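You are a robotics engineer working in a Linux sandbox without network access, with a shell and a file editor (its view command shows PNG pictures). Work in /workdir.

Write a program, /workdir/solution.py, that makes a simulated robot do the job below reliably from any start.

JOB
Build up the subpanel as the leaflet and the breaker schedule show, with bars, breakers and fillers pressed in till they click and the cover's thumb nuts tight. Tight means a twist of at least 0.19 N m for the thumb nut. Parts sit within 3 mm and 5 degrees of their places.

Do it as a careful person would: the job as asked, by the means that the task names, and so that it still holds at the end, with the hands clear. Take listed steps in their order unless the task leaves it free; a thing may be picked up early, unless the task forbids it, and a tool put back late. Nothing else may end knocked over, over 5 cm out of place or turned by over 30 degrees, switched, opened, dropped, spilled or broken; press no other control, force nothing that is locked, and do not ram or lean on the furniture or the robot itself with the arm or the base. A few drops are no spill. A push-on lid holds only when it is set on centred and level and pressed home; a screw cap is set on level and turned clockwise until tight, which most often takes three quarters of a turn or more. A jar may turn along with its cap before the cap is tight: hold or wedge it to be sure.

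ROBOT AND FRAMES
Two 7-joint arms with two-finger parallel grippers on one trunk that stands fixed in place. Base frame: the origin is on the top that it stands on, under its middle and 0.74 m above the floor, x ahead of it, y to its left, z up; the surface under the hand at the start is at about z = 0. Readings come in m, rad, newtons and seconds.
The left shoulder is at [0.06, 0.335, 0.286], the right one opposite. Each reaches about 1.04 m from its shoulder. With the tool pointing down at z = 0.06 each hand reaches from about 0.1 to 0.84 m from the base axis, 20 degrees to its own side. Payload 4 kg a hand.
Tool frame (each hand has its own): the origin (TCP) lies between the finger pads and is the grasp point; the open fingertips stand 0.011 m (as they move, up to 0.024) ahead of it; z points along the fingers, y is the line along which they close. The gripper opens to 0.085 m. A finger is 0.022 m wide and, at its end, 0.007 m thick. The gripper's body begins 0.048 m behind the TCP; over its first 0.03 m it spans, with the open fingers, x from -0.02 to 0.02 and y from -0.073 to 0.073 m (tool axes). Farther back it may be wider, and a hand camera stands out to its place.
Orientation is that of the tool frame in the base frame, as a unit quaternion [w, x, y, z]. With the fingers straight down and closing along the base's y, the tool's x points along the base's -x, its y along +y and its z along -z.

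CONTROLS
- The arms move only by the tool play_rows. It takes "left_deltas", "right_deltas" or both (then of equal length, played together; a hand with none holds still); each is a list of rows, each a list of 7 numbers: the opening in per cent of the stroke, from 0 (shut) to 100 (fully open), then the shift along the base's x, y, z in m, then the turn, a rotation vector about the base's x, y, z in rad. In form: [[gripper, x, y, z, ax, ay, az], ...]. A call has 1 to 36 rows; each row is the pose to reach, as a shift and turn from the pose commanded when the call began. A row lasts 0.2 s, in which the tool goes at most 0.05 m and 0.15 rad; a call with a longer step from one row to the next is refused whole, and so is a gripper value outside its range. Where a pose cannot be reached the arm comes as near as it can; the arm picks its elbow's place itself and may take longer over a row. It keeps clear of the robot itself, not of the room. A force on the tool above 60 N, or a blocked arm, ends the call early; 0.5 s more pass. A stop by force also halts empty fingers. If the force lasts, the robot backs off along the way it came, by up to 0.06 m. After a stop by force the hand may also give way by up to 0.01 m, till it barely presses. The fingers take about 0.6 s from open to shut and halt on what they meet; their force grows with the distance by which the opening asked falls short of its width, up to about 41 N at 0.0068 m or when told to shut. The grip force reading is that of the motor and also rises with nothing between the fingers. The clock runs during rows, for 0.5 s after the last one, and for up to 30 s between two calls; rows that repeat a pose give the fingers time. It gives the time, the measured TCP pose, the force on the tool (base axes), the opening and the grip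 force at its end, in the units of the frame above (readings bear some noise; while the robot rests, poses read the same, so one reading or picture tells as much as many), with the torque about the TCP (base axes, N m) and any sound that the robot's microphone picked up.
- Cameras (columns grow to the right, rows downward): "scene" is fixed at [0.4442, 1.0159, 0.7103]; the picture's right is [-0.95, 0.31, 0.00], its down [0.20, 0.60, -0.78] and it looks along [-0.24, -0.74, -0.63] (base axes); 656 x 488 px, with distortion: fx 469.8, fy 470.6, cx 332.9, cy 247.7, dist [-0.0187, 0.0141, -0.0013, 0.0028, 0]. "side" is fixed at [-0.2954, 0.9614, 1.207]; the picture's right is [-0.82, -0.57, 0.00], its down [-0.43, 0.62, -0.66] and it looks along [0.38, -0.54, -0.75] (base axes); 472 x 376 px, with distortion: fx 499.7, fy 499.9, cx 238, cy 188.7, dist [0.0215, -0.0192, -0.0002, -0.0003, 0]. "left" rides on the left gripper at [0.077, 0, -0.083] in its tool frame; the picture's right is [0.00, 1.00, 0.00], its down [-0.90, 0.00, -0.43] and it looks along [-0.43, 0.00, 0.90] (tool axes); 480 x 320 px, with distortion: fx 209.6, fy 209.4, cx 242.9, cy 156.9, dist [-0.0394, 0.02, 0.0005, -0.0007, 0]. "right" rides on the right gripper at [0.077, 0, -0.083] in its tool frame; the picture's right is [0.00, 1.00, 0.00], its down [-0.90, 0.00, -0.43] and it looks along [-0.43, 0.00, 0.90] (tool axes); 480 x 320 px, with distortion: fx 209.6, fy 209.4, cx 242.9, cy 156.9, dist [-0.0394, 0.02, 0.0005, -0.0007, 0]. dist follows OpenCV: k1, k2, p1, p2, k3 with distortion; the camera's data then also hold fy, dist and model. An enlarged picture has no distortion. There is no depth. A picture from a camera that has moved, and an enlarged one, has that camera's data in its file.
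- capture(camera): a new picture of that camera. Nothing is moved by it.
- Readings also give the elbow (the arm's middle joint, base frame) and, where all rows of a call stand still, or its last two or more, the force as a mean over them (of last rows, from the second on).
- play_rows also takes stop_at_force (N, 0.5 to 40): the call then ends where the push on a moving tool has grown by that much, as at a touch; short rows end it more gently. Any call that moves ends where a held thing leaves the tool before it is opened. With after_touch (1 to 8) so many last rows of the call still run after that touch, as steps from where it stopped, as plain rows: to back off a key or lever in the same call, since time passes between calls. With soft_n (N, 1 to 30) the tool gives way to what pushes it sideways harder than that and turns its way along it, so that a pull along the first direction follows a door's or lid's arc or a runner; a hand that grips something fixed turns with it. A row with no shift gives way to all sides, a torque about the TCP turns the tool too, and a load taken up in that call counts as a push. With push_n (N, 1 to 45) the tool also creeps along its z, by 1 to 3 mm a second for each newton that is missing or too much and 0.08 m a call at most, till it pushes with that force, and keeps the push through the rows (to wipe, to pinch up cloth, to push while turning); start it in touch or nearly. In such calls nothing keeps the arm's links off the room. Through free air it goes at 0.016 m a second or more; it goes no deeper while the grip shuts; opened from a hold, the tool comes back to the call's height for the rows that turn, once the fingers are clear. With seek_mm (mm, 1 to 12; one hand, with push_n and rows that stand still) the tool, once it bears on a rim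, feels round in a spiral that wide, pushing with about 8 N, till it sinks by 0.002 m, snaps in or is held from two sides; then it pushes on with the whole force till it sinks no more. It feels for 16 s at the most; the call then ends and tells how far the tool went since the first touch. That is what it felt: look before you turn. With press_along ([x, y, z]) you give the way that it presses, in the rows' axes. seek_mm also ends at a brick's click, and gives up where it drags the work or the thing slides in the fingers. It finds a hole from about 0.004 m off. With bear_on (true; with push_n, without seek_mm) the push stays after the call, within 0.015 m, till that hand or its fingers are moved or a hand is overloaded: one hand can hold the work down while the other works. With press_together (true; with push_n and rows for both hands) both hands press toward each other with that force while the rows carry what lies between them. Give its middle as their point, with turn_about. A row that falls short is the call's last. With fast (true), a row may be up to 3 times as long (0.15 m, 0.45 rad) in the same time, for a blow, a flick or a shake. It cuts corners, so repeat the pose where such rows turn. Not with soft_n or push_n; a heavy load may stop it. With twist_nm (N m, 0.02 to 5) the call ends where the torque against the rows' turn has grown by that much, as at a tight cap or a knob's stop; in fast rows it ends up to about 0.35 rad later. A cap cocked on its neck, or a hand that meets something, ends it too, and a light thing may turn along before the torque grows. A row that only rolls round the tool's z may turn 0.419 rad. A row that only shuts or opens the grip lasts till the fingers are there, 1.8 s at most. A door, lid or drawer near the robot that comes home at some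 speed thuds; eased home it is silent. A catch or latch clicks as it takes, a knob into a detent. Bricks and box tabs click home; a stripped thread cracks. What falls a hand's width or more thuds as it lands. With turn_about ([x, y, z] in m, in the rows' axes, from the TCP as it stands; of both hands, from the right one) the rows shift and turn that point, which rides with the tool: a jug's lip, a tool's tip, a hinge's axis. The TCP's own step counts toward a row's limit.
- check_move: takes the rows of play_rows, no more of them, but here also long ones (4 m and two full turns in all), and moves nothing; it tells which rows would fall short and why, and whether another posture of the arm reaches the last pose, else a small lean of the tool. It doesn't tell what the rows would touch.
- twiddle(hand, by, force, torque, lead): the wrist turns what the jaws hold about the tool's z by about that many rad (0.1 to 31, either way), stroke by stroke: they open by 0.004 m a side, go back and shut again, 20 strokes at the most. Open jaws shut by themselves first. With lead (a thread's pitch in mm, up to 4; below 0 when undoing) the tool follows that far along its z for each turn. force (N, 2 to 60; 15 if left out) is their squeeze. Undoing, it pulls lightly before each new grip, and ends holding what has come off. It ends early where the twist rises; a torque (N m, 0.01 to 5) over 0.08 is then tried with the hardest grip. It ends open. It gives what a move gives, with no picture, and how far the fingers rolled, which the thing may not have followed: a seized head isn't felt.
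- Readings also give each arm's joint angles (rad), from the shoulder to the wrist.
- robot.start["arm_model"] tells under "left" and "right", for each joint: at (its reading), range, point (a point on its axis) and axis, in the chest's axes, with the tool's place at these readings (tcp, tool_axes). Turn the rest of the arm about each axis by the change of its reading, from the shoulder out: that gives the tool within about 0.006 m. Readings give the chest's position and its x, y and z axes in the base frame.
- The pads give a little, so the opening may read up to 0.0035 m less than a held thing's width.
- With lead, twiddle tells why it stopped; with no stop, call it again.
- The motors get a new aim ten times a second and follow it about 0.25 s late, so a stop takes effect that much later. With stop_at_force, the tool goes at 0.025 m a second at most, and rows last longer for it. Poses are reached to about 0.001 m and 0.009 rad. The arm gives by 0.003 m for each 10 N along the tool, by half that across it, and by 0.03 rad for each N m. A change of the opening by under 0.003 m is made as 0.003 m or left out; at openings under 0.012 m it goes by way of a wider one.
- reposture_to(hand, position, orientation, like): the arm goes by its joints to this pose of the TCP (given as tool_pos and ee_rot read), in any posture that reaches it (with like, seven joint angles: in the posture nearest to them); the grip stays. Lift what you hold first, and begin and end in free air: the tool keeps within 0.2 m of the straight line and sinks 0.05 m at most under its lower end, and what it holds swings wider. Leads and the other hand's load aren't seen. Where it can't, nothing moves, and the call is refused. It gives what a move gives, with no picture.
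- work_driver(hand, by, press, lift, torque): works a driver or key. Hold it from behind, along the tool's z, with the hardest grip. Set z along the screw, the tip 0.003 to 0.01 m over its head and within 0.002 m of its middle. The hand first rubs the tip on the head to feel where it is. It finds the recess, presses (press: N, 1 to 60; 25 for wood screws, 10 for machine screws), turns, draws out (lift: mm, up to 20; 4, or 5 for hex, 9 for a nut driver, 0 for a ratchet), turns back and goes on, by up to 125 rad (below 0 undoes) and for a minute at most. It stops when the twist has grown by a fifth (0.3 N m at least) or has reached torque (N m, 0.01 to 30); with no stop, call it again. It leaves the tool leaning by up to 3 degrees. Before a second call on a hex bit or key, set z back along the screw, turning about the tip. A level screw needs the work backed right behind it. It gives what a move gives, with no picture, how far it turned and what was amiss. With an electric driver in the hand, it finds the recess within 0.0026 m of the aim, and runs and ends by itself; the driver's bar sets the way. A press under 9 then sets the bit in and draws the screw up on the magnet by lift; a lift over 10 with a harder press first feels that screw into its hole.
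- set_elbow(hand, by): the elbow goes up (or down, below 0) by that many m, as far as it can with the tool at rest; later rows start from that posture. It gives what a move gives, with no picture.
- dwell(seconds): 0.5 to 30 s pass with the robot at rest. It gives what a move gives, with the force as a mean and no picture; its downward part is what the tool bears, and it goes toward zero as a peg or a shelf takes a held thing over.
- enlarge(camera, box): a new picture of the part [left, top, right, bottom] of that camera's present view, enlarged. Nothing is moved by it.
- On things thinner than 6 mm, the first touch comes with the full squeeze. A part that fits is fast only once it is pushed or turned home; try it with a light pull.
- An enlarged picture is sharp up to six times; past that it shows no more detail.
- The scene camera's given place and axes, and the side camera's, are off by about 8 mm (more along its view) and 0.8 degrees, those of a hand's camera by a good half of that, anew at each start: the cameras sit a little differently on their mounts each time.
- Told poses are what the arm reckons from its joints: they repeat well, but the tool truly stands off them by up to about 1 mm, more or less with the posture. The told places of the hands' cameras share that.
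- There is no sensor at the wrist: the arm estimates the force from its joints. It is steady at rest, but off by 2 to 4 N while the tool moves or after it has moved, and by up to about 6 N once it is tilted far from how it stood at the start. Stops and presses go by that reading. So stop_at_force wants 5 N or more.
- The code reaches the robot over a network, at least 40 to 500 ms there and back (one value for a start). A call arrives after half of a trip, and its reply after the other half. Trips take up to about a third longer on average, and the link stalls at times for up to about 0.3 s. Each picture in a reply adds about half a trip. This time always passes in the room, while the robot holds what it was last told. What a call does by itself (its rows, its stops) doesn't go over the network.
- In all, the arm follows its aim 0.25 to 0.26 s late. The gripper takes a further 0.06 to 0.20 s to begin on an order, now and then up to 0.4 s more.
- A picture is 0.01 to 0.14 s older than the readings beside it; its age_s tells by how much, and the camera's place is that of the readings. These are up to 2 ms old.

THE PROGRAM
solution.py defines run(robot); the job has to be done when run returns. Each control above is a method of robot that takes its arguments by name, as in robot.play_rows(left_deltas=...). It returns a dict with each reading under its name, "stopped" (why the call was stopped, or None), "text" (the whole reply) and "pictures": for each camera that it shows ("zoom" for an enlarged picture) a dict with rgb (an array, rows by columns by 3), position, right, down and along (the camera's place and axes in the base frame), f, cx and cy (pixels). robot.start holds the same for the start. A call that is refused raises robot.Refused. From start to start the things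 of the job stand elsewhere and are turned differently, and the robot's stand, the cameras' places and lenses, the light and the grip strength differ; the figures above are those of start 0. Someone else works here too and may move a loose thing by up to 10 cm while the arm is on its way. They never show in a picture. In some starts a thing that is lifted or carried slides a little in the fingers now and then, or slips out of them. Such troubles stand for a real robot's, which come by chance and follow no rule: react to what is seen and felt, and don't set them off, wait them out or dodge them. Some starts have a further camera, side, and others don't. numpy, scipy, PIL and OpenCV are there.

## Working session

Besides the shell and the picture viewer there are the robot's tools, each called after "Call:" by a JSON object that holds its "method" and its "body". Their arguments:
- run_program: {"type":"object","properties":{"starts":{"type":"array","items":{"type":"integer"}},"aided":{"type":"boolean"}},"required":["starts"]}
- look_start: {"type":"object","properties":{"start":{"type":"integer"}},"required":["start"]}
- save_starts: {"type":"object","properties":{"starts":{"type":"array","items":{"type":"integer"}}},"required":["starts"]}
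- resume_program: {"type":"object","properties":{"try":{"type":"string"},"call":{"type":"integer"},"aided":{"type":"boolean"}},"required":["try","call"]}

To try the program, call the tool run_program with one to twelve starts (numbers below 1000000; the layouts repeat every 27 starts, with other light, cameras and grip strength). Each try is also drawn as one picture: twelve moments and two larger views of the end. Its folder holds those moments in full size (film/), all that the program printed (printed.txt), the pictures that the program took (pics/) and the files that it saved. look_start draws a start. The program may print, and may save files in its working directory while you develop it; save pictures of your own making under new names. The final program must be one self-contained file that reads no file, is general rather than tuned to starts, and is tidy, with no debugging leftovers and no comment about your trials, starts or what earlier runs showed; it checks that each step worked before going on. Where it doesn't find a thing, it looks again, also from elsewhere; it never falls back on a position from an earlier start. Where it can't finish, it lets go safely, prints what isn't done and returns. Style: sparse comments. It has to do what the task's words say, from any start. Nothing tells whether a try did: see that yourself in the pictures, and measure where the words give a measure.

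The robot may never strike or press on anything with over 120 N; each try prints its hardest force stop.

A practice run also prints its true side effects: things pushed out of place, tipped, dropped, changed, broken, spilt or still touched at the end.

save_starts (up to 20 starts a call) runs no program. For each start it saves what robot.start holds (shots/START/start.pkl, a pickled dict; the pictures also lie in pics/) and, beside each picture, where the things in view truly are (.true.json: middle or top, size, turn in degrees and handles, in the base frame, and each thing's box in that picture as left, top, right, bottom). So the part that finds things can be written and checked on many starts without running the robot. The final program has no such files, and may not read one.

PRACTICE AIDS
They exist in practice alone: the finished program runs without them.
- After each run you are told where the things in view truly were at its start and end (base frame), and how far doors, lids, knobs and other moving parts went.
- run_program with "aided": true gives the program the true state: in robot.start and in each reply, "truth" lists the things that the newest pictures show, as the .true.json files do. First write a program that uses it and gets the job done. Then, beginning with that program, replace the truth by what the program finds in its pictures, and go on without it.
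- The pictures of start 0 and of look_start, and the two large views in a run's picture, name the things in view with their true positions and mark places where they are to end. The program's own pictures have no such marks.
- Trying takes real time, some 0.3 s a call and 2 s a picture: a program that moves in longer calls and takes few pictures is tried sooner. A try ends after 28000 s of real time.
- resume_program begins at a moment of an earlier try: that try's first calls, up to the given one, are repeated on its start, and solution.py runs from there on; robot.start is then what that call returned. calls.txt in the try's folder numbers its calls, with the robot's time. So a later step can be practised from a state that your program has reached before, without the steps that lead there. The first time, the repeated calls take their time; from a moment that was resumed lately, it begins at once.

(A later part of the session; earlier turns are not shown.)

```bash
cd /workdir; cat parts/00_head* parts/10_shapes*
```

```text
"""Builds up the subpanel: entries and bars, both breaker rows, cover, fillers and thumb nuts.

The hand cameras map the table and fit shape models to what they see. A part that cannot go
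straight to its place is first stood upright or moved, the bars by way of the other hand.
Poses are 4 x 4 matrices in metres; the shapes are written in millimetres.
"""
import copy
import itertools
import math
from collections import Counter, namedtuple
from functools import cached_property, lru_cache

import cv2
import numpy as np
from scipy.ndimage import maximum_filter1d
from scipy.optimize import least_squares
from scipy.spatial import ConvexHull
from scipy.spatial.transform import Rotation

MM = 0.001
DEG = np.pi / 180
X, Y, Z = np.eye(3)


class Trouble(Exception):
    """A step did not come out as expected; place tells where to look again."""

    def __init__(self, what, place=None):
        super().__init__(what)
        self.place = place


# ---------------------------------------------------------------- poses

def turn(vector):
    """The rotation matrix of a rotation vector."""
    x, y, z = map(float, vector)
    angle = math.hypot(x, y, z) + 1e-12
    s, c = math.sin(angle) / angle, (1 - math.cos(angle)) / angle ** 2
    return np.array([[1 - c * (y * y + z * z), c * x * y - s * z, c * x * z + s * y],
                     [c * x * y + s * z, 1 - c * (x * x + z * z), c * y * z - s * x],
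                     [c * x * z - s * y, c * y * z + s * x, 1 - c * (x * x + y * y)]])


def turn_of(R):
    if np.trace(R) < -0.99:
        return Rotation.from_matrix(R).as_rotvec()
    sine = np.array([R[2, 1] - R[1, 2], R[0, 2] - R[2, 0], R[1, 0] - R[0, 1]]) / 2
    size = math.hypot(*sine) + 1e-12
    return sine * math.atan2(size, (np.trace(R) - 1) / 2) / size


def pose(R=np.eye(3), p=(0, 0, 0)):
    T = np.eye(4)
    T[:3, :3], T[:3, 3] = R, p
    return T


def inverse(T):
    return pose(T[:3, :3].T, -T[:3, :3].T @ T[:3, 3])


def apply(T, points):
    return points @ T[:3, :3].T + T[:3, 3]


def shifted(T, by):
    return pose(T[:3, :3], T[:3, 3] + by)


def nudged(T, step, centre):
    """T after a shift step[:3] and a turn step[3:] about centre."""
    R = turn(step[3:])
    return pose(R @ T[:3, :3], centre + R @ (T[:3, 3] - centre) + step[:3])


def step_between(A, B):
    return np.concatenate([B[:3, 3] - A[:3, 3], turn_of(B[:3, :3] @ A[:3, :3].T)])


def unit(v):
    return v / np.linalg.norm(v, axis=-1, keepdims=True)


def wrap(angle):
    return (angle + np.pi) % (2 * np.pi) - np.pi


def heading(angle):
    return np.array([np.cos(angle), np.sin(angle), 0])


def frame(y, z):
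    return np.stack([np.cross(y, z), y, z], 1)


# ---------------------------------------------------------------- shapes

def loft(levels, x=0, y=0, sides=4):
    """Corners of a convex solid with a (z, half x, half y) outline at each level."""
    angles = (np.arange(sides) + 0.5) * 2 * np.pi / sides
    ring = np.c_[np.cos(angles), np.sin(angles)] * (np.sqrt(2) if sides == 4 else 1)
    return np.vstack([np.c_[ring * (a, b) + (x, y), np.full(sides, z)] for z, a, b in levels])


def block(xs, ys, zs):
    return np.array(list(itertools.product(xs, ys, zs)), float)


def drum(radius, z0, z1, x=0, y=0, sides=24):
    return loft([(z0, radius, radius), (z1, radius, radius)], x, y, sides)


def ball(points):
    """Middle and radius of a ball round the points."""
    points = points.T.copy()
    middle = (points.min(1) + points.max(1)) / 2
    return np.append(middle, math.sqrt(((points - middle[:, None]) ** 2).sum(0).max()))


class Shape:
    """A union of convex solids, with points along its edges."""

    def __init__(self, solids, spacing=2.0, most=100):
        self.solids = [solid * MM for solid in solids]
        self.corners = np.vstack(self.solids)
        self.centre, self.radius = ball(self.corners)[:3], ball(self.corners)[3]
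        self.balls = np.array([ball(solid) for solid in self.solids])
        self.planes, samples = [], []
        for solid in self.solids:
            hull = ConvexHull(solid)
            self.planes.append(np.unique(hull.equations.round(6), axis=0))
            for i, neighbours in enumerate(hull.neighbors):
                for k, j in enumerate(neighbours):
                    n1, n2 = hull.equations[[i, j], :3]
                    if i < j and n1 @ n2 < 0.9999:
                        a, b = solid[np.delete(hull.simplices[i], k)]
                        count = int(np.clip(np.linalg.norm(b - a) / (spacing * MM), 1, most))
                        samples += [(a + (b - a) * (m + 0.5) / count, unit(b - a), n1, n2)
                                    for m in range(count)]
        samples = np.array(samples)
        point, _, n1, n2 = samples.transpose(1, 0, 2)
        left, right, out = (self.contains(point + 0.15 * MM * v + 0.002 * MM * (n1 + n2))
                            for v in (n1 - n2, n2 - n1, n1 + n2))
        seam = ((left ^ right) & ~out) | (left & right)
        self.points, self.tangents, self.n1, self.n2 = samples[~seam].transpose(1, 0, 2)
        self.sharp = (self.n1 * self.n2).sum(1) < 0.5

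    def joined(self, other, T):
        """This shape with another one fixed to it at T."""
        both, R = copy.copy(self), T[:3, :3]
        both.planes = self.planes + [planes @ inverse(T) for planes in other.planes]
        both.solids = self.solids + [apply(T, solid) for solid in other.solids]
        both.balls = np.array([ball(solid) for solid in both.solids])
        both.points = np.vstack([self.points, apply(T, other.points)])
        both.sharp = np.r_[self.sharp, other.sharp]
        for name in ('tangents', 'n1', 'n2'):
            setattr(both, name, np.vstack([getattr(self, name), getattr(other, name) @ R.T]))
        return both

    def depths(self, points, eye=None):
        """For each solid near the points or their lines to eye: its faces, and how far outside them the points lie."""
        if len(points):
            around = ball(points)
            offsets, way = self.balls[:, :3] - around[:3], np.zeros(3) if eye is None else eye - around[:3]
            offsets -= np.clip(offsets @ way / (way @ way + 1e-12), 0, 1)[:, None] * way
            columns = np.vstack([points.T, np.ones(len(points))])
            for k in np.flatnonzero(np.linalg.norm(offsets, axis=1) < self.balls[:, 3] + around[3] + 3 * MM):
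                yield self.planes[k], self.planes[k] @ columns

    def contains(self, points, margin=0.0):
        inside = np.zeros(len(points), bool)
        for _, depth in self.depths(points):
            inside |= depth.max(0) < margin
        return inside

    def hides(self, points, eye, margin=-0.05 * MM):
        """Which points are hidden from eye by this shape, grown by margin."""
        hidden = np.zeros(len(points), bool)
        for planes, depth in self.depths(points, eye):
            eye_depth = planes[:, :3] @ eye + (planes[:, 3] - margin + 1e-12)
            meet, facing = (margin - depth) / eye_depth[:, None], eye_depth > 0
            hidden |= meet[~facing].max(0, initial=0) < meet[facing].min(0, initial=np.inf)
        return hidden

    def visible_edges(self, eye):
        """Indices of the edge points seen from eye, and which of them lie on an outline."""
        sight = eye - self.points
        front1, front2 = (sight * self.n1).sum(1) > 0, (sight * self.n2).sum(1) > 0
        seen = np.flatnonzero((front1 ^ front2) | (front1 & front2 & self.sharp))
        seen = seen[~self.hides(self.points[seen], eye)]
        return seen, (front1 ^ front2)[seen]


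PITCH, ROW, STUD, HOLDER, NOTCH, RIM = 25.4, 39, 121, 97.9, 50, 61
STRIPS = [((slot - 2.5) * PITCH, y) for y in (-ROW, ROW) for slot in range(6)]


def breaker_solids(poles):
    wide = (poles - 1) * PITCH / 2
    half = 12.4 + wide
    feet = [loft([(0, 9.3, 32.7), (1.8, 11.1, 34.5), (6.01, 11.1, 34.5)], x)
            for x in sorted({-wide, wide})]
    body = loft([(6, half, 38), (43.8, half, 38), (45, half - 1.2, 36.8)])
    nose = loft([(44.99, half, 20), (58, half, 20), (60, half - 2, 18)])
    toggle = block((-4.5 - wide, 4.5 + wide), (-3.9, 3.9), (59.99, 70.7))
    return feet + [body, nose, toggle]


def entry_solids():
    cheeks = [np.vstack([block((-18, 18), (4.1 * s, 6.6 * s), [0]),
                         block((-19, 19), (2.05 * s, 6.6 * s), (4, 33.7))]) for s in (-1, 1)]
    return cheeks + [block((-15, 15), (-2.06, 2.06), (6, 33.7))]


def cover_solids():
    plate = [block((77.1 * s, 132.5 * s), (-105, 105), (0, 3)) for s in (-1, 1)]
    plate += [block((-77.11, 77.11), ys, (0, 3)) for ys in ((-105, -60), (-18, 18), (60, 105))]
    holes = [drum(3.8, 2.99, 3.2, STUD * s, sides=12) for s in (-1, 1)]
    knob = loft([(2.99, 12, 12), (29, 12, 12), (31, 10, 10)], sides=24)
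    return plate + holes + [block((-58, 58), (-99.8, -66.1), (2.99, 3.2)), knob]


def box_solids():
    solids = [block((-132.4, 132.4), (-104.9, 104.9), (0, 3)),
              block((-132.4, 132.4), (-104.9, -102), (2.99, RIM)),
              block((-132.4, 132.4), (102, 104.9), (2.99, 33)),
              block((-34.5, 34.5), (102, 104.9), (32.99, RIM)),
              block((-79.5, 79.5), (-80, 80), (2.99, 14.9)),
              block((-74.61, 74.61), (-4.1, 4.1), (14.89, 20))]
    for s in (-1, 1):
        solids += [block((129.5 * s, 132.4 * s), (-102.01, 102.01), (2.99, RIM)),
                   block((65.5 * s, 132.4 * s), (102, 104.9), (32.99, RIM)),
                   block((114 * s, 129.51 * s), (-8, 8), (49, RIM)),
                   block((-79.5, 79.5), (73.9 * s, 80 * s), (14.89, 20)),
                   block((74.6 * s, 79.5 * s), (-73.91, 73.91), (14.89, 20)),
                   block((88.5 * s, 107.3 * s), (-52.4, 52.4), (2.99, 9)),
                   drum(3, RIM - 0.01, 75, STUD * s, sides=12)]
    return solids + [block((x - 4, x + 4), (y - 16, y + 16), (14.89, 15.2)) for x, y in STRIPS]


BOX = Shape(box_solids(), 4)
PAN = Shape([block((-79.5, 79.5), (-80, 80), (3, 21))], 50)
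SHAPES = {
    'single': Shape(breaker_solids(1)),
    'double': Shape(breaker_solids(2)),
    'bar': Shape([loft([(0, 5.5, 48.5), (1.5, 7, 50), (16, 7, 50)]),
                  block((-4, 4), (-46, 46), (15.99, 23.5))], 1, 26),
    'entry': Shape(entry_solids(), 1),
    'filler': Shape([loft([(0, 10, 18.3), (2, 12, 20.3), (6.51, 12, 20.3)]),
                     block((-12.3, 12.3), (-23.8, 23.8), (6.5, 8.3)),
                     block((-3.9, 3.9), (-14.8, 14.8), (8.29, 22.7))], 1),
    'nut': Shape([drum(8, 0, 5.01), drum(12.7, 5, 15, sides=48), drum(3.2, 14.99, 15.2)], 1),
    'cover': Shape(cover_solids(), 3),
}


def tip_reach(opening):
    """How far the fingertips stand ahead of the TCP."""
    return np.sqrt(0.05715 ** 2 - (opening / 2 - 0.0057) ** 2) - 0.0329


def finger_solids(opening_mm):
    inner, tip = opening_mm / 2, tip_reach(opening_mm * MM) / MM
    crank_y, crank_z = np.interp(opening_mm, (0, 85), (56, 63)), np.interp(opening_mm, (0, 85), (-62, -86))
    solids = []
    for s in (-1, 1):
        knuckle = block((-13.5, 13.5), s * (inner + np.array([19, 31])), (tip - 56, tip - 44.5))
        crank = block((-17, 17), (s * (crank_y - 6), s * (crank_y + 7)), (crank_z - 7, crank_z + 5))
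        root = block((-13.5, 13.5), (s * inner, s * (inner + 14)), (tip - 50, tip - 37.5))
        solids += [block((-11, 11), (s * inner, s * (inner + 7)), (tip - 37.5, tip)),
                   block((-7.5, 7.5), (s * (inner + 7), s * (inner + 13)), (tip - 40, tip - 6.5)),
                   np.vstack([root, knuckle]), np.vstack([knuckle, crank]),
                   np.vstack([root, block((-19.5, 19.5), (s * 6, s * 20), (-82, -72))])]
    return solids


@lru_cache(None)
def finger_shape(opening_mm):
    return Shape(finger_solids(opening_mm), 50)


@lru_cache(None)
def hand_shape(opening_mm):
    palm = np.vstack([block((-12, 12), (-22, 22), [-48]), block((-20, 20), (-42, 42), (-80, -100))])
    camera = np.vstack([block([66], (-15, 15), [-96]), block((86, 97), (-15, 15), [-88]),
                        block((38, 97), (-15, 15), [-122])])
    return Shape([palm, camera, drum(39, -310, -100, sides=10), block((-53, -28), (-20, 20), (-118, -83)),
                  block((30, 80), (-46, 46), (-166, -140))] + finger_solids(opening_mm), 6)
```

```bash
cd /workdir; cat parts/15_view* parts/16_find*
```

```text
# ---------------------------------------------------------------- pictures

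def ramp(value, low, high):
    return np.clip((value - low) / (high - low), 0, 1)


def disc(radius):
    return cv2.getStructuringElement(cv2.MORPH_ELLIPSE, (2 * radius + 1,) * 2)


def sample(image, uv):
    uv = uv.astype(np.float32)
    if uv.size == 0:
        return np.zeros(uv.shape[:-1] + image.shape[2:])
    values = cv2.remap(image, uv.reshape(len(uv), -1, 2), None, cv2.INTER_LINEAR, None, cv2.BORDER_REPLICATE)
    return values.reshape(uv.shape[:-1] + image.shape[2:])


class View:
    """An enlarged picture of a hand camera. Warmth, the log of red over blue, tells wood from parts."""

    def __init__(self, picture, arm):
        self.arm, self.tool, self.opening = arm, arm.tool, arm.opening
        u, _, v = np.linalg.svd(np.stack([picture[axis] for axis in ('right', 'down', 'along')], 1))
        self.told = pose(u @ v, picture['position'])
        self.focal, self.middle = picture['f'], np.array([picture['cx'], picture['cy']])
        rgb = picture['rgb'].astype(np.float32)
        self.size = np.array(rgb.shape[1::-1])
        red, green, blue = np.log(cv2.GaussianBlur(rgb, (0, 0), 1) + 3).transpose(2, 0, 1)
        self.brightness, self.warmth, self.greenness = (red + green + blue) / 3, red - blue, green - (red + blue) / 2
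        tint = np.log((rgb[..., :1] + 10) / (rgb[..., 2:] + 10))
        self.edge_image = cv2.GaussianBlur(np.dstack([16 * np.sqrt(rgb + 4), 60 * tint]), (0, 0), 0.8)

    @property
    def camera(self):
        return self.told @ self.arm.camera_error

    @cached_property
    def foreground(self):
        warmth, greenness = self.warmth - self.arm.wood[1], self.greenness - self.arm.wood[2]
        dark = ramp(self.arm.wood[0] - self.brightness, 0.3, 0.8)
        mask = np.maximum.reduce([ramp(0.1 * dark - warmth, 0.14, 0.26), ramp(warmth, 0.28, 0.42),
                                  ramp(np.abs(greenness), 0.08, 0.14)]).astype(np.float32)
        return cv2.morphologyEx(mask, cv2.MORPH_CLOSE, np.ones((3, 3)))

    def slopes(self, radius):
        """How well an edge across each of eight directions is borne out within radius of each pixel."""
        du, dv = (cv2.Sobel(self.edge_image, -1, *order) / 8 for order in ((1, 0), (0, 1)))
        maps = [ramp(np.linalg.norm(du * np.cos(a) + dv * np.sin(a), axis=2), 2, 12)
                for a in np.arange(8, dtype=np.float32) * np.pi / 8]
        return np.array([cv2.GaussianBlur(cv2.dilate(image, disc(int(radius))), (0, 0), 1 + 0.4 * radius)
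                         for image in maps])

    def project(self, points):
        local = apply(inverse(self.camera), points)
        return self.middle + self.focal * local[..., :2] / np.maximum(local[..., 2:], 0.005)

    def shows(self, points, border=3):
        uv = self.project(points)
        return ((uv > border) & (uv < self.size - border - 1)).all(-1)

    def on_plane(self, image, height, outside):
        """The image as it lies on the level plane at that height."""
        lens = np.array([[self.focal, 0, self.middle[0]], [0, self.focal, self.middle[1]], [0, 0, 1]])
        cells = np.array([[0, CELL, TABLE.low[0]], [CELL, 0, TABLE.low[1]], [0, 0, height], [0, 0, 1]])
        matrix = lens @ inverse(self.camera)[:3] @ cells
        return cv2.warpPerspective(image, matrix, TABLE.shape[::-1], None, cv2.INTER_LINEAR | cv2.WARP_INVERSE_MAP,
                                   cv2.BORDER_CONSTANT, outside)

    def silhouette(self, things, grow):
        mask = np.zeros(self.size[::-1], np.uint8)
        for shape, T in things:
            if self.shows(apply(T, shape.corners), -20).any():
                for solid in shape.solids:
                    outline = cv2.convexHull(np.round(self.project(apply(T, solid))).astype(np.int32))
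                    cv2.fillConvexPoly(mask, outline, 1)
        return cv2.dilate(mask, disc(grow)) > 0

    def in_sight(self, points, blockers):
        keep = self.shows(points)
        for other, place in [(finger_shape(round(self.opening / MM)), self.tool), *blockers]:
            local = inverse(place)
            keep[keep] = ~other.hides(apply(local, points[keep]), apply(local, self.camera[:3, 3]), 0.7 * MM)
        return keep

    def open_edges(self, shape, T, blockers=()):
        """Indices of the shape's edge points in plain sight, and which of them lie on an outline."""
        seen, outline = shape.visible_edges(apply(inverse(T), self.camera[:3, 3]))
        keep = self.in_sight(apply(T, shape.points[seen]), blockers)
        return seen[keep], outline[keep]

    def normals(self, points, tangents):
        uv = self.project(points)
        along = unit(self.project(points + 0.1 * MM * tangents) - uv + 1e-9)
        return uv, along[:, ::-1] * (1, -1)

    def nearest_edges(self, uv, normals, radius):
        """How far along each normal the picture's best edge lies, and how strong it is."""
        steps = np.arange(-radius - 1, radius + 1.01, 0.5)
        line, across = uv[:, None] + steps[:, None] * normals[:, None], normals[:, None, ::-1] * (1, -1)
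        profile = np.mean([sample(self.edge_image, line + k * across) for k in (-1.5, 0, 1.5)], 0)
        slope = np.linalg.norm(profile[:, 2:] - profile[:, :-2], axis=2)
        before, here, after, steps = slope[:, :-2], slope[:, 1:-1], slope[:, 2:], steps[2:-2]
        merit = np.where((here >= before) & (here > after), here * np.exp(-(steps / radius) ** 2), 0)
        best = np.arange(len(uv)), merit.argmax(1)
        curve = np.minimum(before[best] - 2 * here[best] + after[best], -1e-6)
        offsets = steps[best[1]] + np.clip(0.25 * (before[best] - after[best]) / curve, -0.5, 0.5)
        return offsets, np.where(merit[best] > 0, here[best], 0)


# support is the share of the shape's edges that the pictures bear out; evidence grows with their length.
Fit = namedtuple('Fit', 'pose support evidence information')


def fit(shape, T, views, spread, search, axes=np.eye(3), blockers=(), lead=0):
    """Moves the shape from T onto the pictures' edges.

    spread tells how far T may be off along and about the axes, search how far away edges are looked for.
    """
    basis = np.kron(np.eye(2), axes)
    prior = basis @ np.diag(np.asarray(spread, float) ** -2) @ basis.T
    first, matches, information = T @ pose(p=shape.centre), np.zeros(1), prior
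    T = shifted(T, lead)
    for k, share in enumerate((1, 0.7, 0.45, 0.25, 0.12, 0.05, 0.05)):
        if k in (0, 3):
            seen = [(view, *view.open_edges(shape, T, blockers)) for view in views]
            seen = [entry for entry in seen if len(entry[1]) > 5]
        if not seen:
            break
        centre, terms = apply(T, shape.centre), []
        for view, indices, outline in seen:
            points = apply(T, shape.points[indices])
            uv, normals = view.normals(points, shape.tangents[indices] @ T[:3, :3].T)
            local = apply(inverse(view.camera), points)
            pixel = local[:, 2].mean() / view.focal
            radius, blur = max(2, round(share * search / pixel)), max(0.8, 0.25 * MM / pixel)
            offsets, strength = view.nearest_edges(uv, normals, radius)
            rate = np.c_[normals, -(normals * local[:, :2]).sum(1) / local[:, 2]] * view.focal / local[:, 2:]
            rate = rate @ view.camera[:3, :3].T
            weight = ramp(strength, 2.5, 10) * np.where(outline, 1, 0.6) * min(1, 40 / len(uv)) / blur ** 2
            terms.append(np.c_[rate, np.cross(points - centre, rate), offsets, weight, strength,
                               np.tile([max(0.3 * radius, 0.75 * blur), blur], (len(uv), 1))])
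        terms = np.vstack(terms)
        rates, (offsets, weight, strength, scale, blur) = terms[:, :6], terms[:, 6:].T
        drift, step = step_between(first, T @ pose(p=shape.centre)), np.zeros(6)
        for _ in range(5):
            weighted = rates.T * weight / (1 + ((offsets - rates @ step) / scale) ** 2)
            information = weighted @ rates + prior
            step = np.linalg.solve(information, weighted @ offsets - prior @ drift)
        T = nudged(T, step, centre)
        matches = (np.abs(offsets - rates @ step) < blur) * ramp(strength, 2, 5)
    return Fit(T, float(matches.mean()), (matches - 0.3).sum(), information)


def likeliest(expected, *others):
    """The expected fit, unless another one is clearly better."""
    best = max(others, key=lambda found: found.evidence)
    return best if best.evidence > 1.1 * expected.evidence + 10 else expected


def search_fit(shape, T, view, spread, reach, blockers=()):
    """A fit for when T may be off by up to reach: it is begun from the best shifts in the picture."""
    indices, _ = view.open_edges(shape, T, blockers)
    uv, normals = view.normals(apply(T, shape.points[indices]), shape.tangents[indices] @ T[:3, :3].T)
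    directions = np.round(np.arctan2(normals[:, 1], normals[:, 0]) * 8 / np.pi).astype(int) % 8
    pixel = abs(apply(inverse(view.camera), apply(T, shape.centre))[2]) / view.focal
    steps = np.linspace(-reach, reach, 25) / pixel
    shifts = np.stack(np.meshgrid(steps, steps), -1)
    u, v = np.moveaxis(np.clip(np.round(uv + shifts[:, :, None]).astype(int), 0, view.size - 1), -1, 0)
    scores = view.slopes(min(6, 0.3 * (steps[1] - steps[0])))[directions, v, u].sum(2)
    peaks = scores == cv2.dilate(scores, np.ones((3, 3)))
    moves = shifts[peaks][np.argsort(-scores[peaks])[:3]] * pixel @ view.camera[:3, :2].T
    return max((fit(shape, T, [view], spread, 0.003, blockers=blockers, lead=move) for move in moves),
               key=lambda found: found.evidence)


def refit(shape, T, view, near, far, reach, blockers=()):
    """A fit with the spread near, unless one with the spread far is clearly better."""
    close = fit(shape, T, [view], near, 0.002, blockers=blockers)
    return close if close.support > 0.85 else likeliest(close, search_fit(shape, T, view, far, reach, blockers))


def outline_match(shape, T, views, blockers=()):
    """Near 1 where the shape's outline parts foreground from wood. Low down, a part may mirror the wood."""
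    terms = []
    for view in views:
        indices, outline = view.open_edges(shape, T, blockers)
        indices, eye = indices[outline], view.camera[:3, 3]
        points = apply(T, shape.points[indices])
        out = unit(np.cross(shape.tangents[indices] @ T[:3, :3].T, points - eye))
        out *= np.sign((out * ((shape.n1 + shape.n2)[indices] @ T[:3, :3].T)).sum(1))[:, None]
        inset = np.maximum(2 * MM, 3 * np.linalg.norm(points - eye, axis=1, keepdims=True) / view.focal)
        within, beyond = points - inset * out, points + 2.5 * MM * out
        tests = [(beyond, shape, T)] + [(p, *blocker) for p in (within, beyond) for blocker in blockers]
        free = ~np.any([other.hides(apply(inverse(place), eye + 1.5 * (p - eye)), apply(inverse(place), eye))
                        for p, other, place in tests], 0)
        inside, outside = (sample(view.foreground, view.project(p[free])) for p in (within, beyond))
        terms.append(np.maximum(inside, 0.6 * ramp(points[free, 2], 0.006, 0.002)) - outside)
    terms = np.concatenate(terms + [[]])
    return terms.sum() / (len(terms) + 5)


def tone(views, shape, T, ranges, blockers):
    """Brightness, warmth and greenness against the wood's, of the faces of a block of the shape (mm)."""
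    low, high = np.array(ranges, float).T * MM
    spots = np.array(list(itertools.product((0.3, 0.4, 0.6, 0.7), repeat=3)))
    values, weights = [], []
    for view, axis, side in itertools.product(views, range(3), (0, 1)):
        points = low + (high - low) * np.unique(np.where(np.arange(3) == axis, side, spots), axis=0)
        normal, eye = np.eye(3)[axis] * (2 * side - 1), apply(inverse(T), view.camera[:3, 3])
        points = points[~shape.hides(points + 0.5 * MM * normal, eye) & view.in_sight(apply(T, points), blockers)]
        facing, uv = unit(eye - low) @ normal, view.project(apply(T, points))
        if facing > 0.3 and len(points):
            values.append(np.median([sample(image, uv) for image in (view.brightness, view.warmth, view.greenness)], 1)
                          - view.arm.wood)
            weights.append(len(points) * facing ** 2 * (1.3 + T[2, :3] @ normal) ** 2)
    return np.average(values, 0, weights) if values else np.full(3, np.nan)


def wood_tone(views):
    pixels = np.vstack([np.dstack([view.brightness, view.warmth, view.greenness])[::4, ::4].reshape(-1, 3)
                        for view in views])
    return np.median(pixels[pixels[:, 1] > np.percentile(pixels[:, 1], 8) + 0.3], 0)
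# ---------------------------------------------------------------- finding things

CELL = 0.002
SURE, FAIR, LIKELY = 1.35, 1.17, 0.9
# Brightness of the body, warmth and greenness of the toggle.
BREAKERS = {'single': {'10 A breaker': (0.5, 0.5, 0.2), '15 A breaker': (0.1, -1, -0.1),
                       '20 A breaker': (-0.8, -0.38, -0.05)},
            'double': {'30 A breaker': (0.1, -0.38, -0.05), '60 A breaker': (-0.8, 0.5, -0.4)}}
KINDS = {'cable entry': 'entry', 'neutral bar': 'bar', 'ground bar': 'bar', 'cover': 'cover', 'filler': 'filler',
         'thumb nut': 'nut', **{name: kind for kind in BREAKERS for name in BREAKERS[kind]}}


class Grid:
    """Square cells on the table; rows run along x and columns along y."""

    def __init__(self, low, high):
        self.low = np.array(low[:2], float)
        self.shape = tuple(int(n) for n in np.round((np.array(high[:2]) - self.low) / CELL) + 1)

    def cells(self, points):
        return tuple(np.minimum(np.maximum((points[..., k] - self.low[k]) / CELL + 0.5, 0), size - 1).astype(int)
                     for k, size in enumerate(self.shape))

    def point(self, row, column):
        return np.r_[self.low + CELL * np.array([row, column]), 0]

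    def paint(self, solids, value=1, image=None):
        image = np.zeros(self.shape, np.uint8) if image is None else image
        for solid in solids:
            outline = cv2.convexHull(np.round(16 * (solid[:, 1::-1] - self.low[::-1]) / CELL).astype(np.int32))
            cv2.fillConvexPoly(image, outline, float(value), shift=4)
        return image


TABLE = Grid((-0.14, -1.2), (0.8, 0.8))
Rest = namedtuple('Rest', 'kind up height')
USUAL_RESTS = [Rest('cover', Z, 0.003), Rest('double', X, 0.05), Rest('double', Z, 0.045),
               Rest('single', X, 0.0248), Rest('single', Z, 0.045), Rest('bar', X, 0.011), Rest('bar', Z, 0.016),
               Rest('entry', Z, 0.0337), Rest('filler', Z, 0.0083), Rest('nut', Z, 0.015)]
ODD_RESTS = [Rest('entry', Y, 0.0132), Rest('entry', X, 0.038), Rest('double', Y, 0.076), Rest('single', Y, 0.076),
             Rest('nut', X, 0.02)]


def resting(kind, up, place=(0, 0), yaw=0.0):
    """The pose of a part on the table with its own direction up pointing upward and its middle over place."""
    R = turn(yaw * Z) @ frame(unit(Y - up * up[1]) if abs(up[1]) < 0.9 else Z, up).T
    shape = SHAPES[kind]
    return pose(R, np.r_[np.asarray(place)[:2] - (R @ shape.centre)[:2], -(shape.corners @ R[2]).min()])


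def stencil(solids, height, rim):
    """Offsets in cells of points on the solids that reach height, and of points in a rim around them all."""
    half = int(np.abs(np.vstack(solids)[:, :2]).max() / CELL) + rim + 2
    grid = Grid((-half * CELL,) * 2, (half * CELL,) * 2)
    whole, top = (grid.paint(s for s in solids if s[:, 2].max() > level) for level in (-1, height - 2 * MM))
    zones = cv2.erode(top, disc(1)), cv2.dilate(whole, disc(rim)) - whole
    return [np.random.default_rng(0).permutation(np.argwhere(zone))[:200] - half for zone in zones]


def best_matches(inside, outside, stencils, where, least):
    """(score, row, column, stencil number) wherever a stencil covers inside well with its rim off outside."""
    everywhere, width = np.flatnonzero(where & (np.indices(where.shape).sum(0) % 2 == 0)), where.shape[1]
    hits = []
    for k, zones in enumerate(stencils):
        cells, (inner, rim) = everywhere, (zone @ (width, 1) for zone in zones)
        for count, doubt in ((8, 0.25), (32, 0.12), (200, 0)):
            scores = (inside.take(inner[:count, None] + cells, mode='clip').mean(0)
                      - outside.take(rim[:count, None] + cells, mode='clip').mean(0))
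            cells, scores = cells[scores > least - doubt], scores[scores > least - doubt]
        hits.append(np.c_[scores, cells // width, cells % width, np.full(len(cells), k)])
    hits = np.vstack(hits)
    matches = []
    while len(hits) and len(matches) < 200:
        best = hits[hits[:, 0].argmax()]
        matches.append((best[0], *best[1:].astype(int)))
        apart = np.abs(hits - best)
        hits = hits[(apart[:, 1:3].max(1) > 7) | (np.minimum(apart[:, 3], len(stencils) - apart[:, 3]) > 3)]
    return matches


def find_box(views):
    """The box is known by its twelve copper strips."""
    copper = np.max([view.on_plane(ramp(view.warmth - view.arm.wood[1], 0.1, 0.3).astype(np.float32), 0.015, 0)
                     for view in views], 0)
    strips = [block((x - 5, x + 5), (y - 16, y + 16), [0]) * MM for x, y in STRIPS]
    yaws = np.arange(-180, 0, 5) * DEG
    stencils = [stencil([strip @ turn(yaw * Z).T for strip in strips], 0, 14) for yaw in yaws]
    fits = []
    for _, row, column, k in best_matches(copper, copper, stencils, cv2.blur(copper, (70, 70)) > 0.08, 0.25)[:3]:
        for yaw in (yaws[k], yaws[k] + np.pi):
            T = pose(turn(yaw * Z), TABLE.point(row, column))
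            nearest = min(views, key=lambda view: np.linalg.norm(view.project(T[:3, 3]) - view.size / 2))
            fits.append(search_fit(BOX, T, nearest, (0.02, 0.02, 0.005, 0.01, 0.01, 0.1), 0.02))
    return max(fits, key=lambda found: found.support, default=None)


def footprints(things):
    return TABLE.paint(apply(T, shape.corners) for shape, T in things)


def candidates(views, rest, area, known):
    """(score, kind, pose) wherever the outline of a part in this rest matches the foreground."""
    kind, up, height = rest
    shape = SHAPES[kind]
    full = 360 if up[2] == 0 else 1 if kind == 'nut' else 180
    yaws = np.arange(0, full, 4 if kind == 'cover' else 10) * DEG
    stencils = [stencil([apply(resting(kind, up, yaw=yaw), solid) for solid in shape.solids], height, 4)
                for yaw in yaws]
    top = np.nan_to_num(np.fmin.reduce([view.on_plane(view.foreground, height, np.nan) for view in views]))
    solid = unknown = 1 - cv2.dilate(known, disc(3)).astype(np.float32)
    for view, z in itertools.product(views, np.linspace(0, height, int(height / 0.012) + 2)):
        solid = np.minimum(solid, view.on_plane(view.foreground, z, 1))
    around = cv2.blur(solid, (2 * int(1.3 * shape.radius / CELL) + 5,) * 2)
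    where = (cv2.dilate(top, disc(1)) > 0.7) & (around < 0.75) & area & (known == 0)
    return [(score, kind, resting(kind, up, TABLE.point(row, column), yaws[k] + flip))
            for score, row, column, k in best_matches(top, 0.7 * solid + 0.3 * top * unknown, stencils, where, 0.5)
            for flip in (0, np.pi)[:1 + (kind == 'cover')]]


def neighbours(shape, T, things):
    return [(other, place) for other, place in things
            if np.linalg.norm(place[:3, 3] - T[:3, 3]) < other.radius + shape.radius + 0.03]


def on_table(kind, T):
    """How far a resting part may be off along and about the axes; a flat nut's turn means nothing."""
    return 0.02, 0.02, 0.0004, 0.003, 0.003, 0.003 if kind == 'nut' and abs(T[2, 2]) > 0.9 else 0.5


def confirm(kind, T, views, others, name=None):
    """The part as fitted from T; a real one in plain sight scores over SURE."""
    shape = SHAPES[kind]
    near = [view for view in views if view.shows(apply(T, shape.corners)).mean() > 0.5]
    blockers = neighbours(shape, T, others)
    T, support, *_ = fit(shape, T, near, on_table(kind, T), 0.005, blockers=blockers)
    score = outline_match(shape, T, near, blockers) + support
    if name is None and score > LIKELY:
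        name = name_of(kind, T, near, blockers)
    return Part(kind, name, T, score if name else 0)


def name_of(kind, T, views, blockers):
    """What the part is by its colours, or None where they rule it out."""
    shape = SHAPES[kind]
    if kind in BREAKERS:
        wide = PITCH / 2 * (kind == 'double')
        body = tone(views, shape, T, ((-12.4 - wide, 12.4 + wide), (-38, 38), (6, 45)), blockers)
        toggle = tone(views, shape, T, ((-4.5 - wide, 4.5 + wide), (-3.9, 3.9), (60, 70.7)), blockers)
        colours = np.r_[body[0], toggle[1:]]
        return min(BREAKERS[kind], key=lambda name: np.nansum(((colours - BREAKERS[kind][name]) * (0.6, 1, 2)) ** 2))
    if kind == 'bar':
        brightness, _, greenness = tone(views, shape, T, ((-7, 7), (-50, 50), (1.5, 16)), blockers)
        return 'ground bar' if greenness > 0.12 else 'neutral bar' if brightness > -0.5 else None
    if kind == 'nut':
        _, warmth, greenness = tone(views, shape, T, ((-12, 12), (-12, 12), (5, 15)), blockers)
        return 'thumb nut' if warmth > 0.15 and greenness > 0.07 else None
    return {'entry': 'cable entry', 'filler': 'filler', 'cover': 'cover'}[kind]


class Part:
    def __init__(self, kind, name, T, score, fallen=False):
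        self.kind, self.name, self.pose, self.score, self.shape = kind, name, T, score, SHAPES[kind]
        self.fallen = fallen

    @property
    def centre(self):
        return apply(self.pose, self.shape.centre)


def find_parts(views, rests, area, taken, wanted, credible, rounds=10):
    """The parts that the views show in the area, clear of the taken (shape, pose) pairs.

    wanted counts them by name; credible tells whether to believe in one that is not sure.
    """
    wanted, taken, known, found, doubtful = Counter(wanted), list(taken), footprints(taken), [], []

    def is_open(kind, T):
        return (any(count > 0 and KINDS[name] == kind for name, count in wanted.items())
                and not known[TABLE.cells(apply(T, SHAPES[kind].centre))])

    def accept(part):
        if wanted[part.name] > 0 and is_open(part.kind, part.pose):
            wanted[part.name] -= 1
            found.append(part)
            taken.append((part.shape, part.pose))
            TABLE.paint([apply(part.pose, part.shape.corners)], 1, known)

    kinds = {KINDS[name] for name in +wanted}
    options = [entry for rest in rests if rest.kind in kinds for entry in candidates(views, rest, area, known)]
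    options = ((kind, T) for _, kind, T in sorted(options, key=lambda entry: -entry[0]) if is_open(kind, T))
    for least in [FAIR] * (rounds - 1) + [LIKELY]:
        for kind, T in itertools.islice(options, 40):
            part = confirm(kind, T, views, taken)
            if part.score > SURE:
                accept(part)
            elif credible(part):
                doubtful.append(part)
        for part in sorted(doubtful, key=lambda part: -part.score):
            if part.score > least:
                accept(part)
    return found
```

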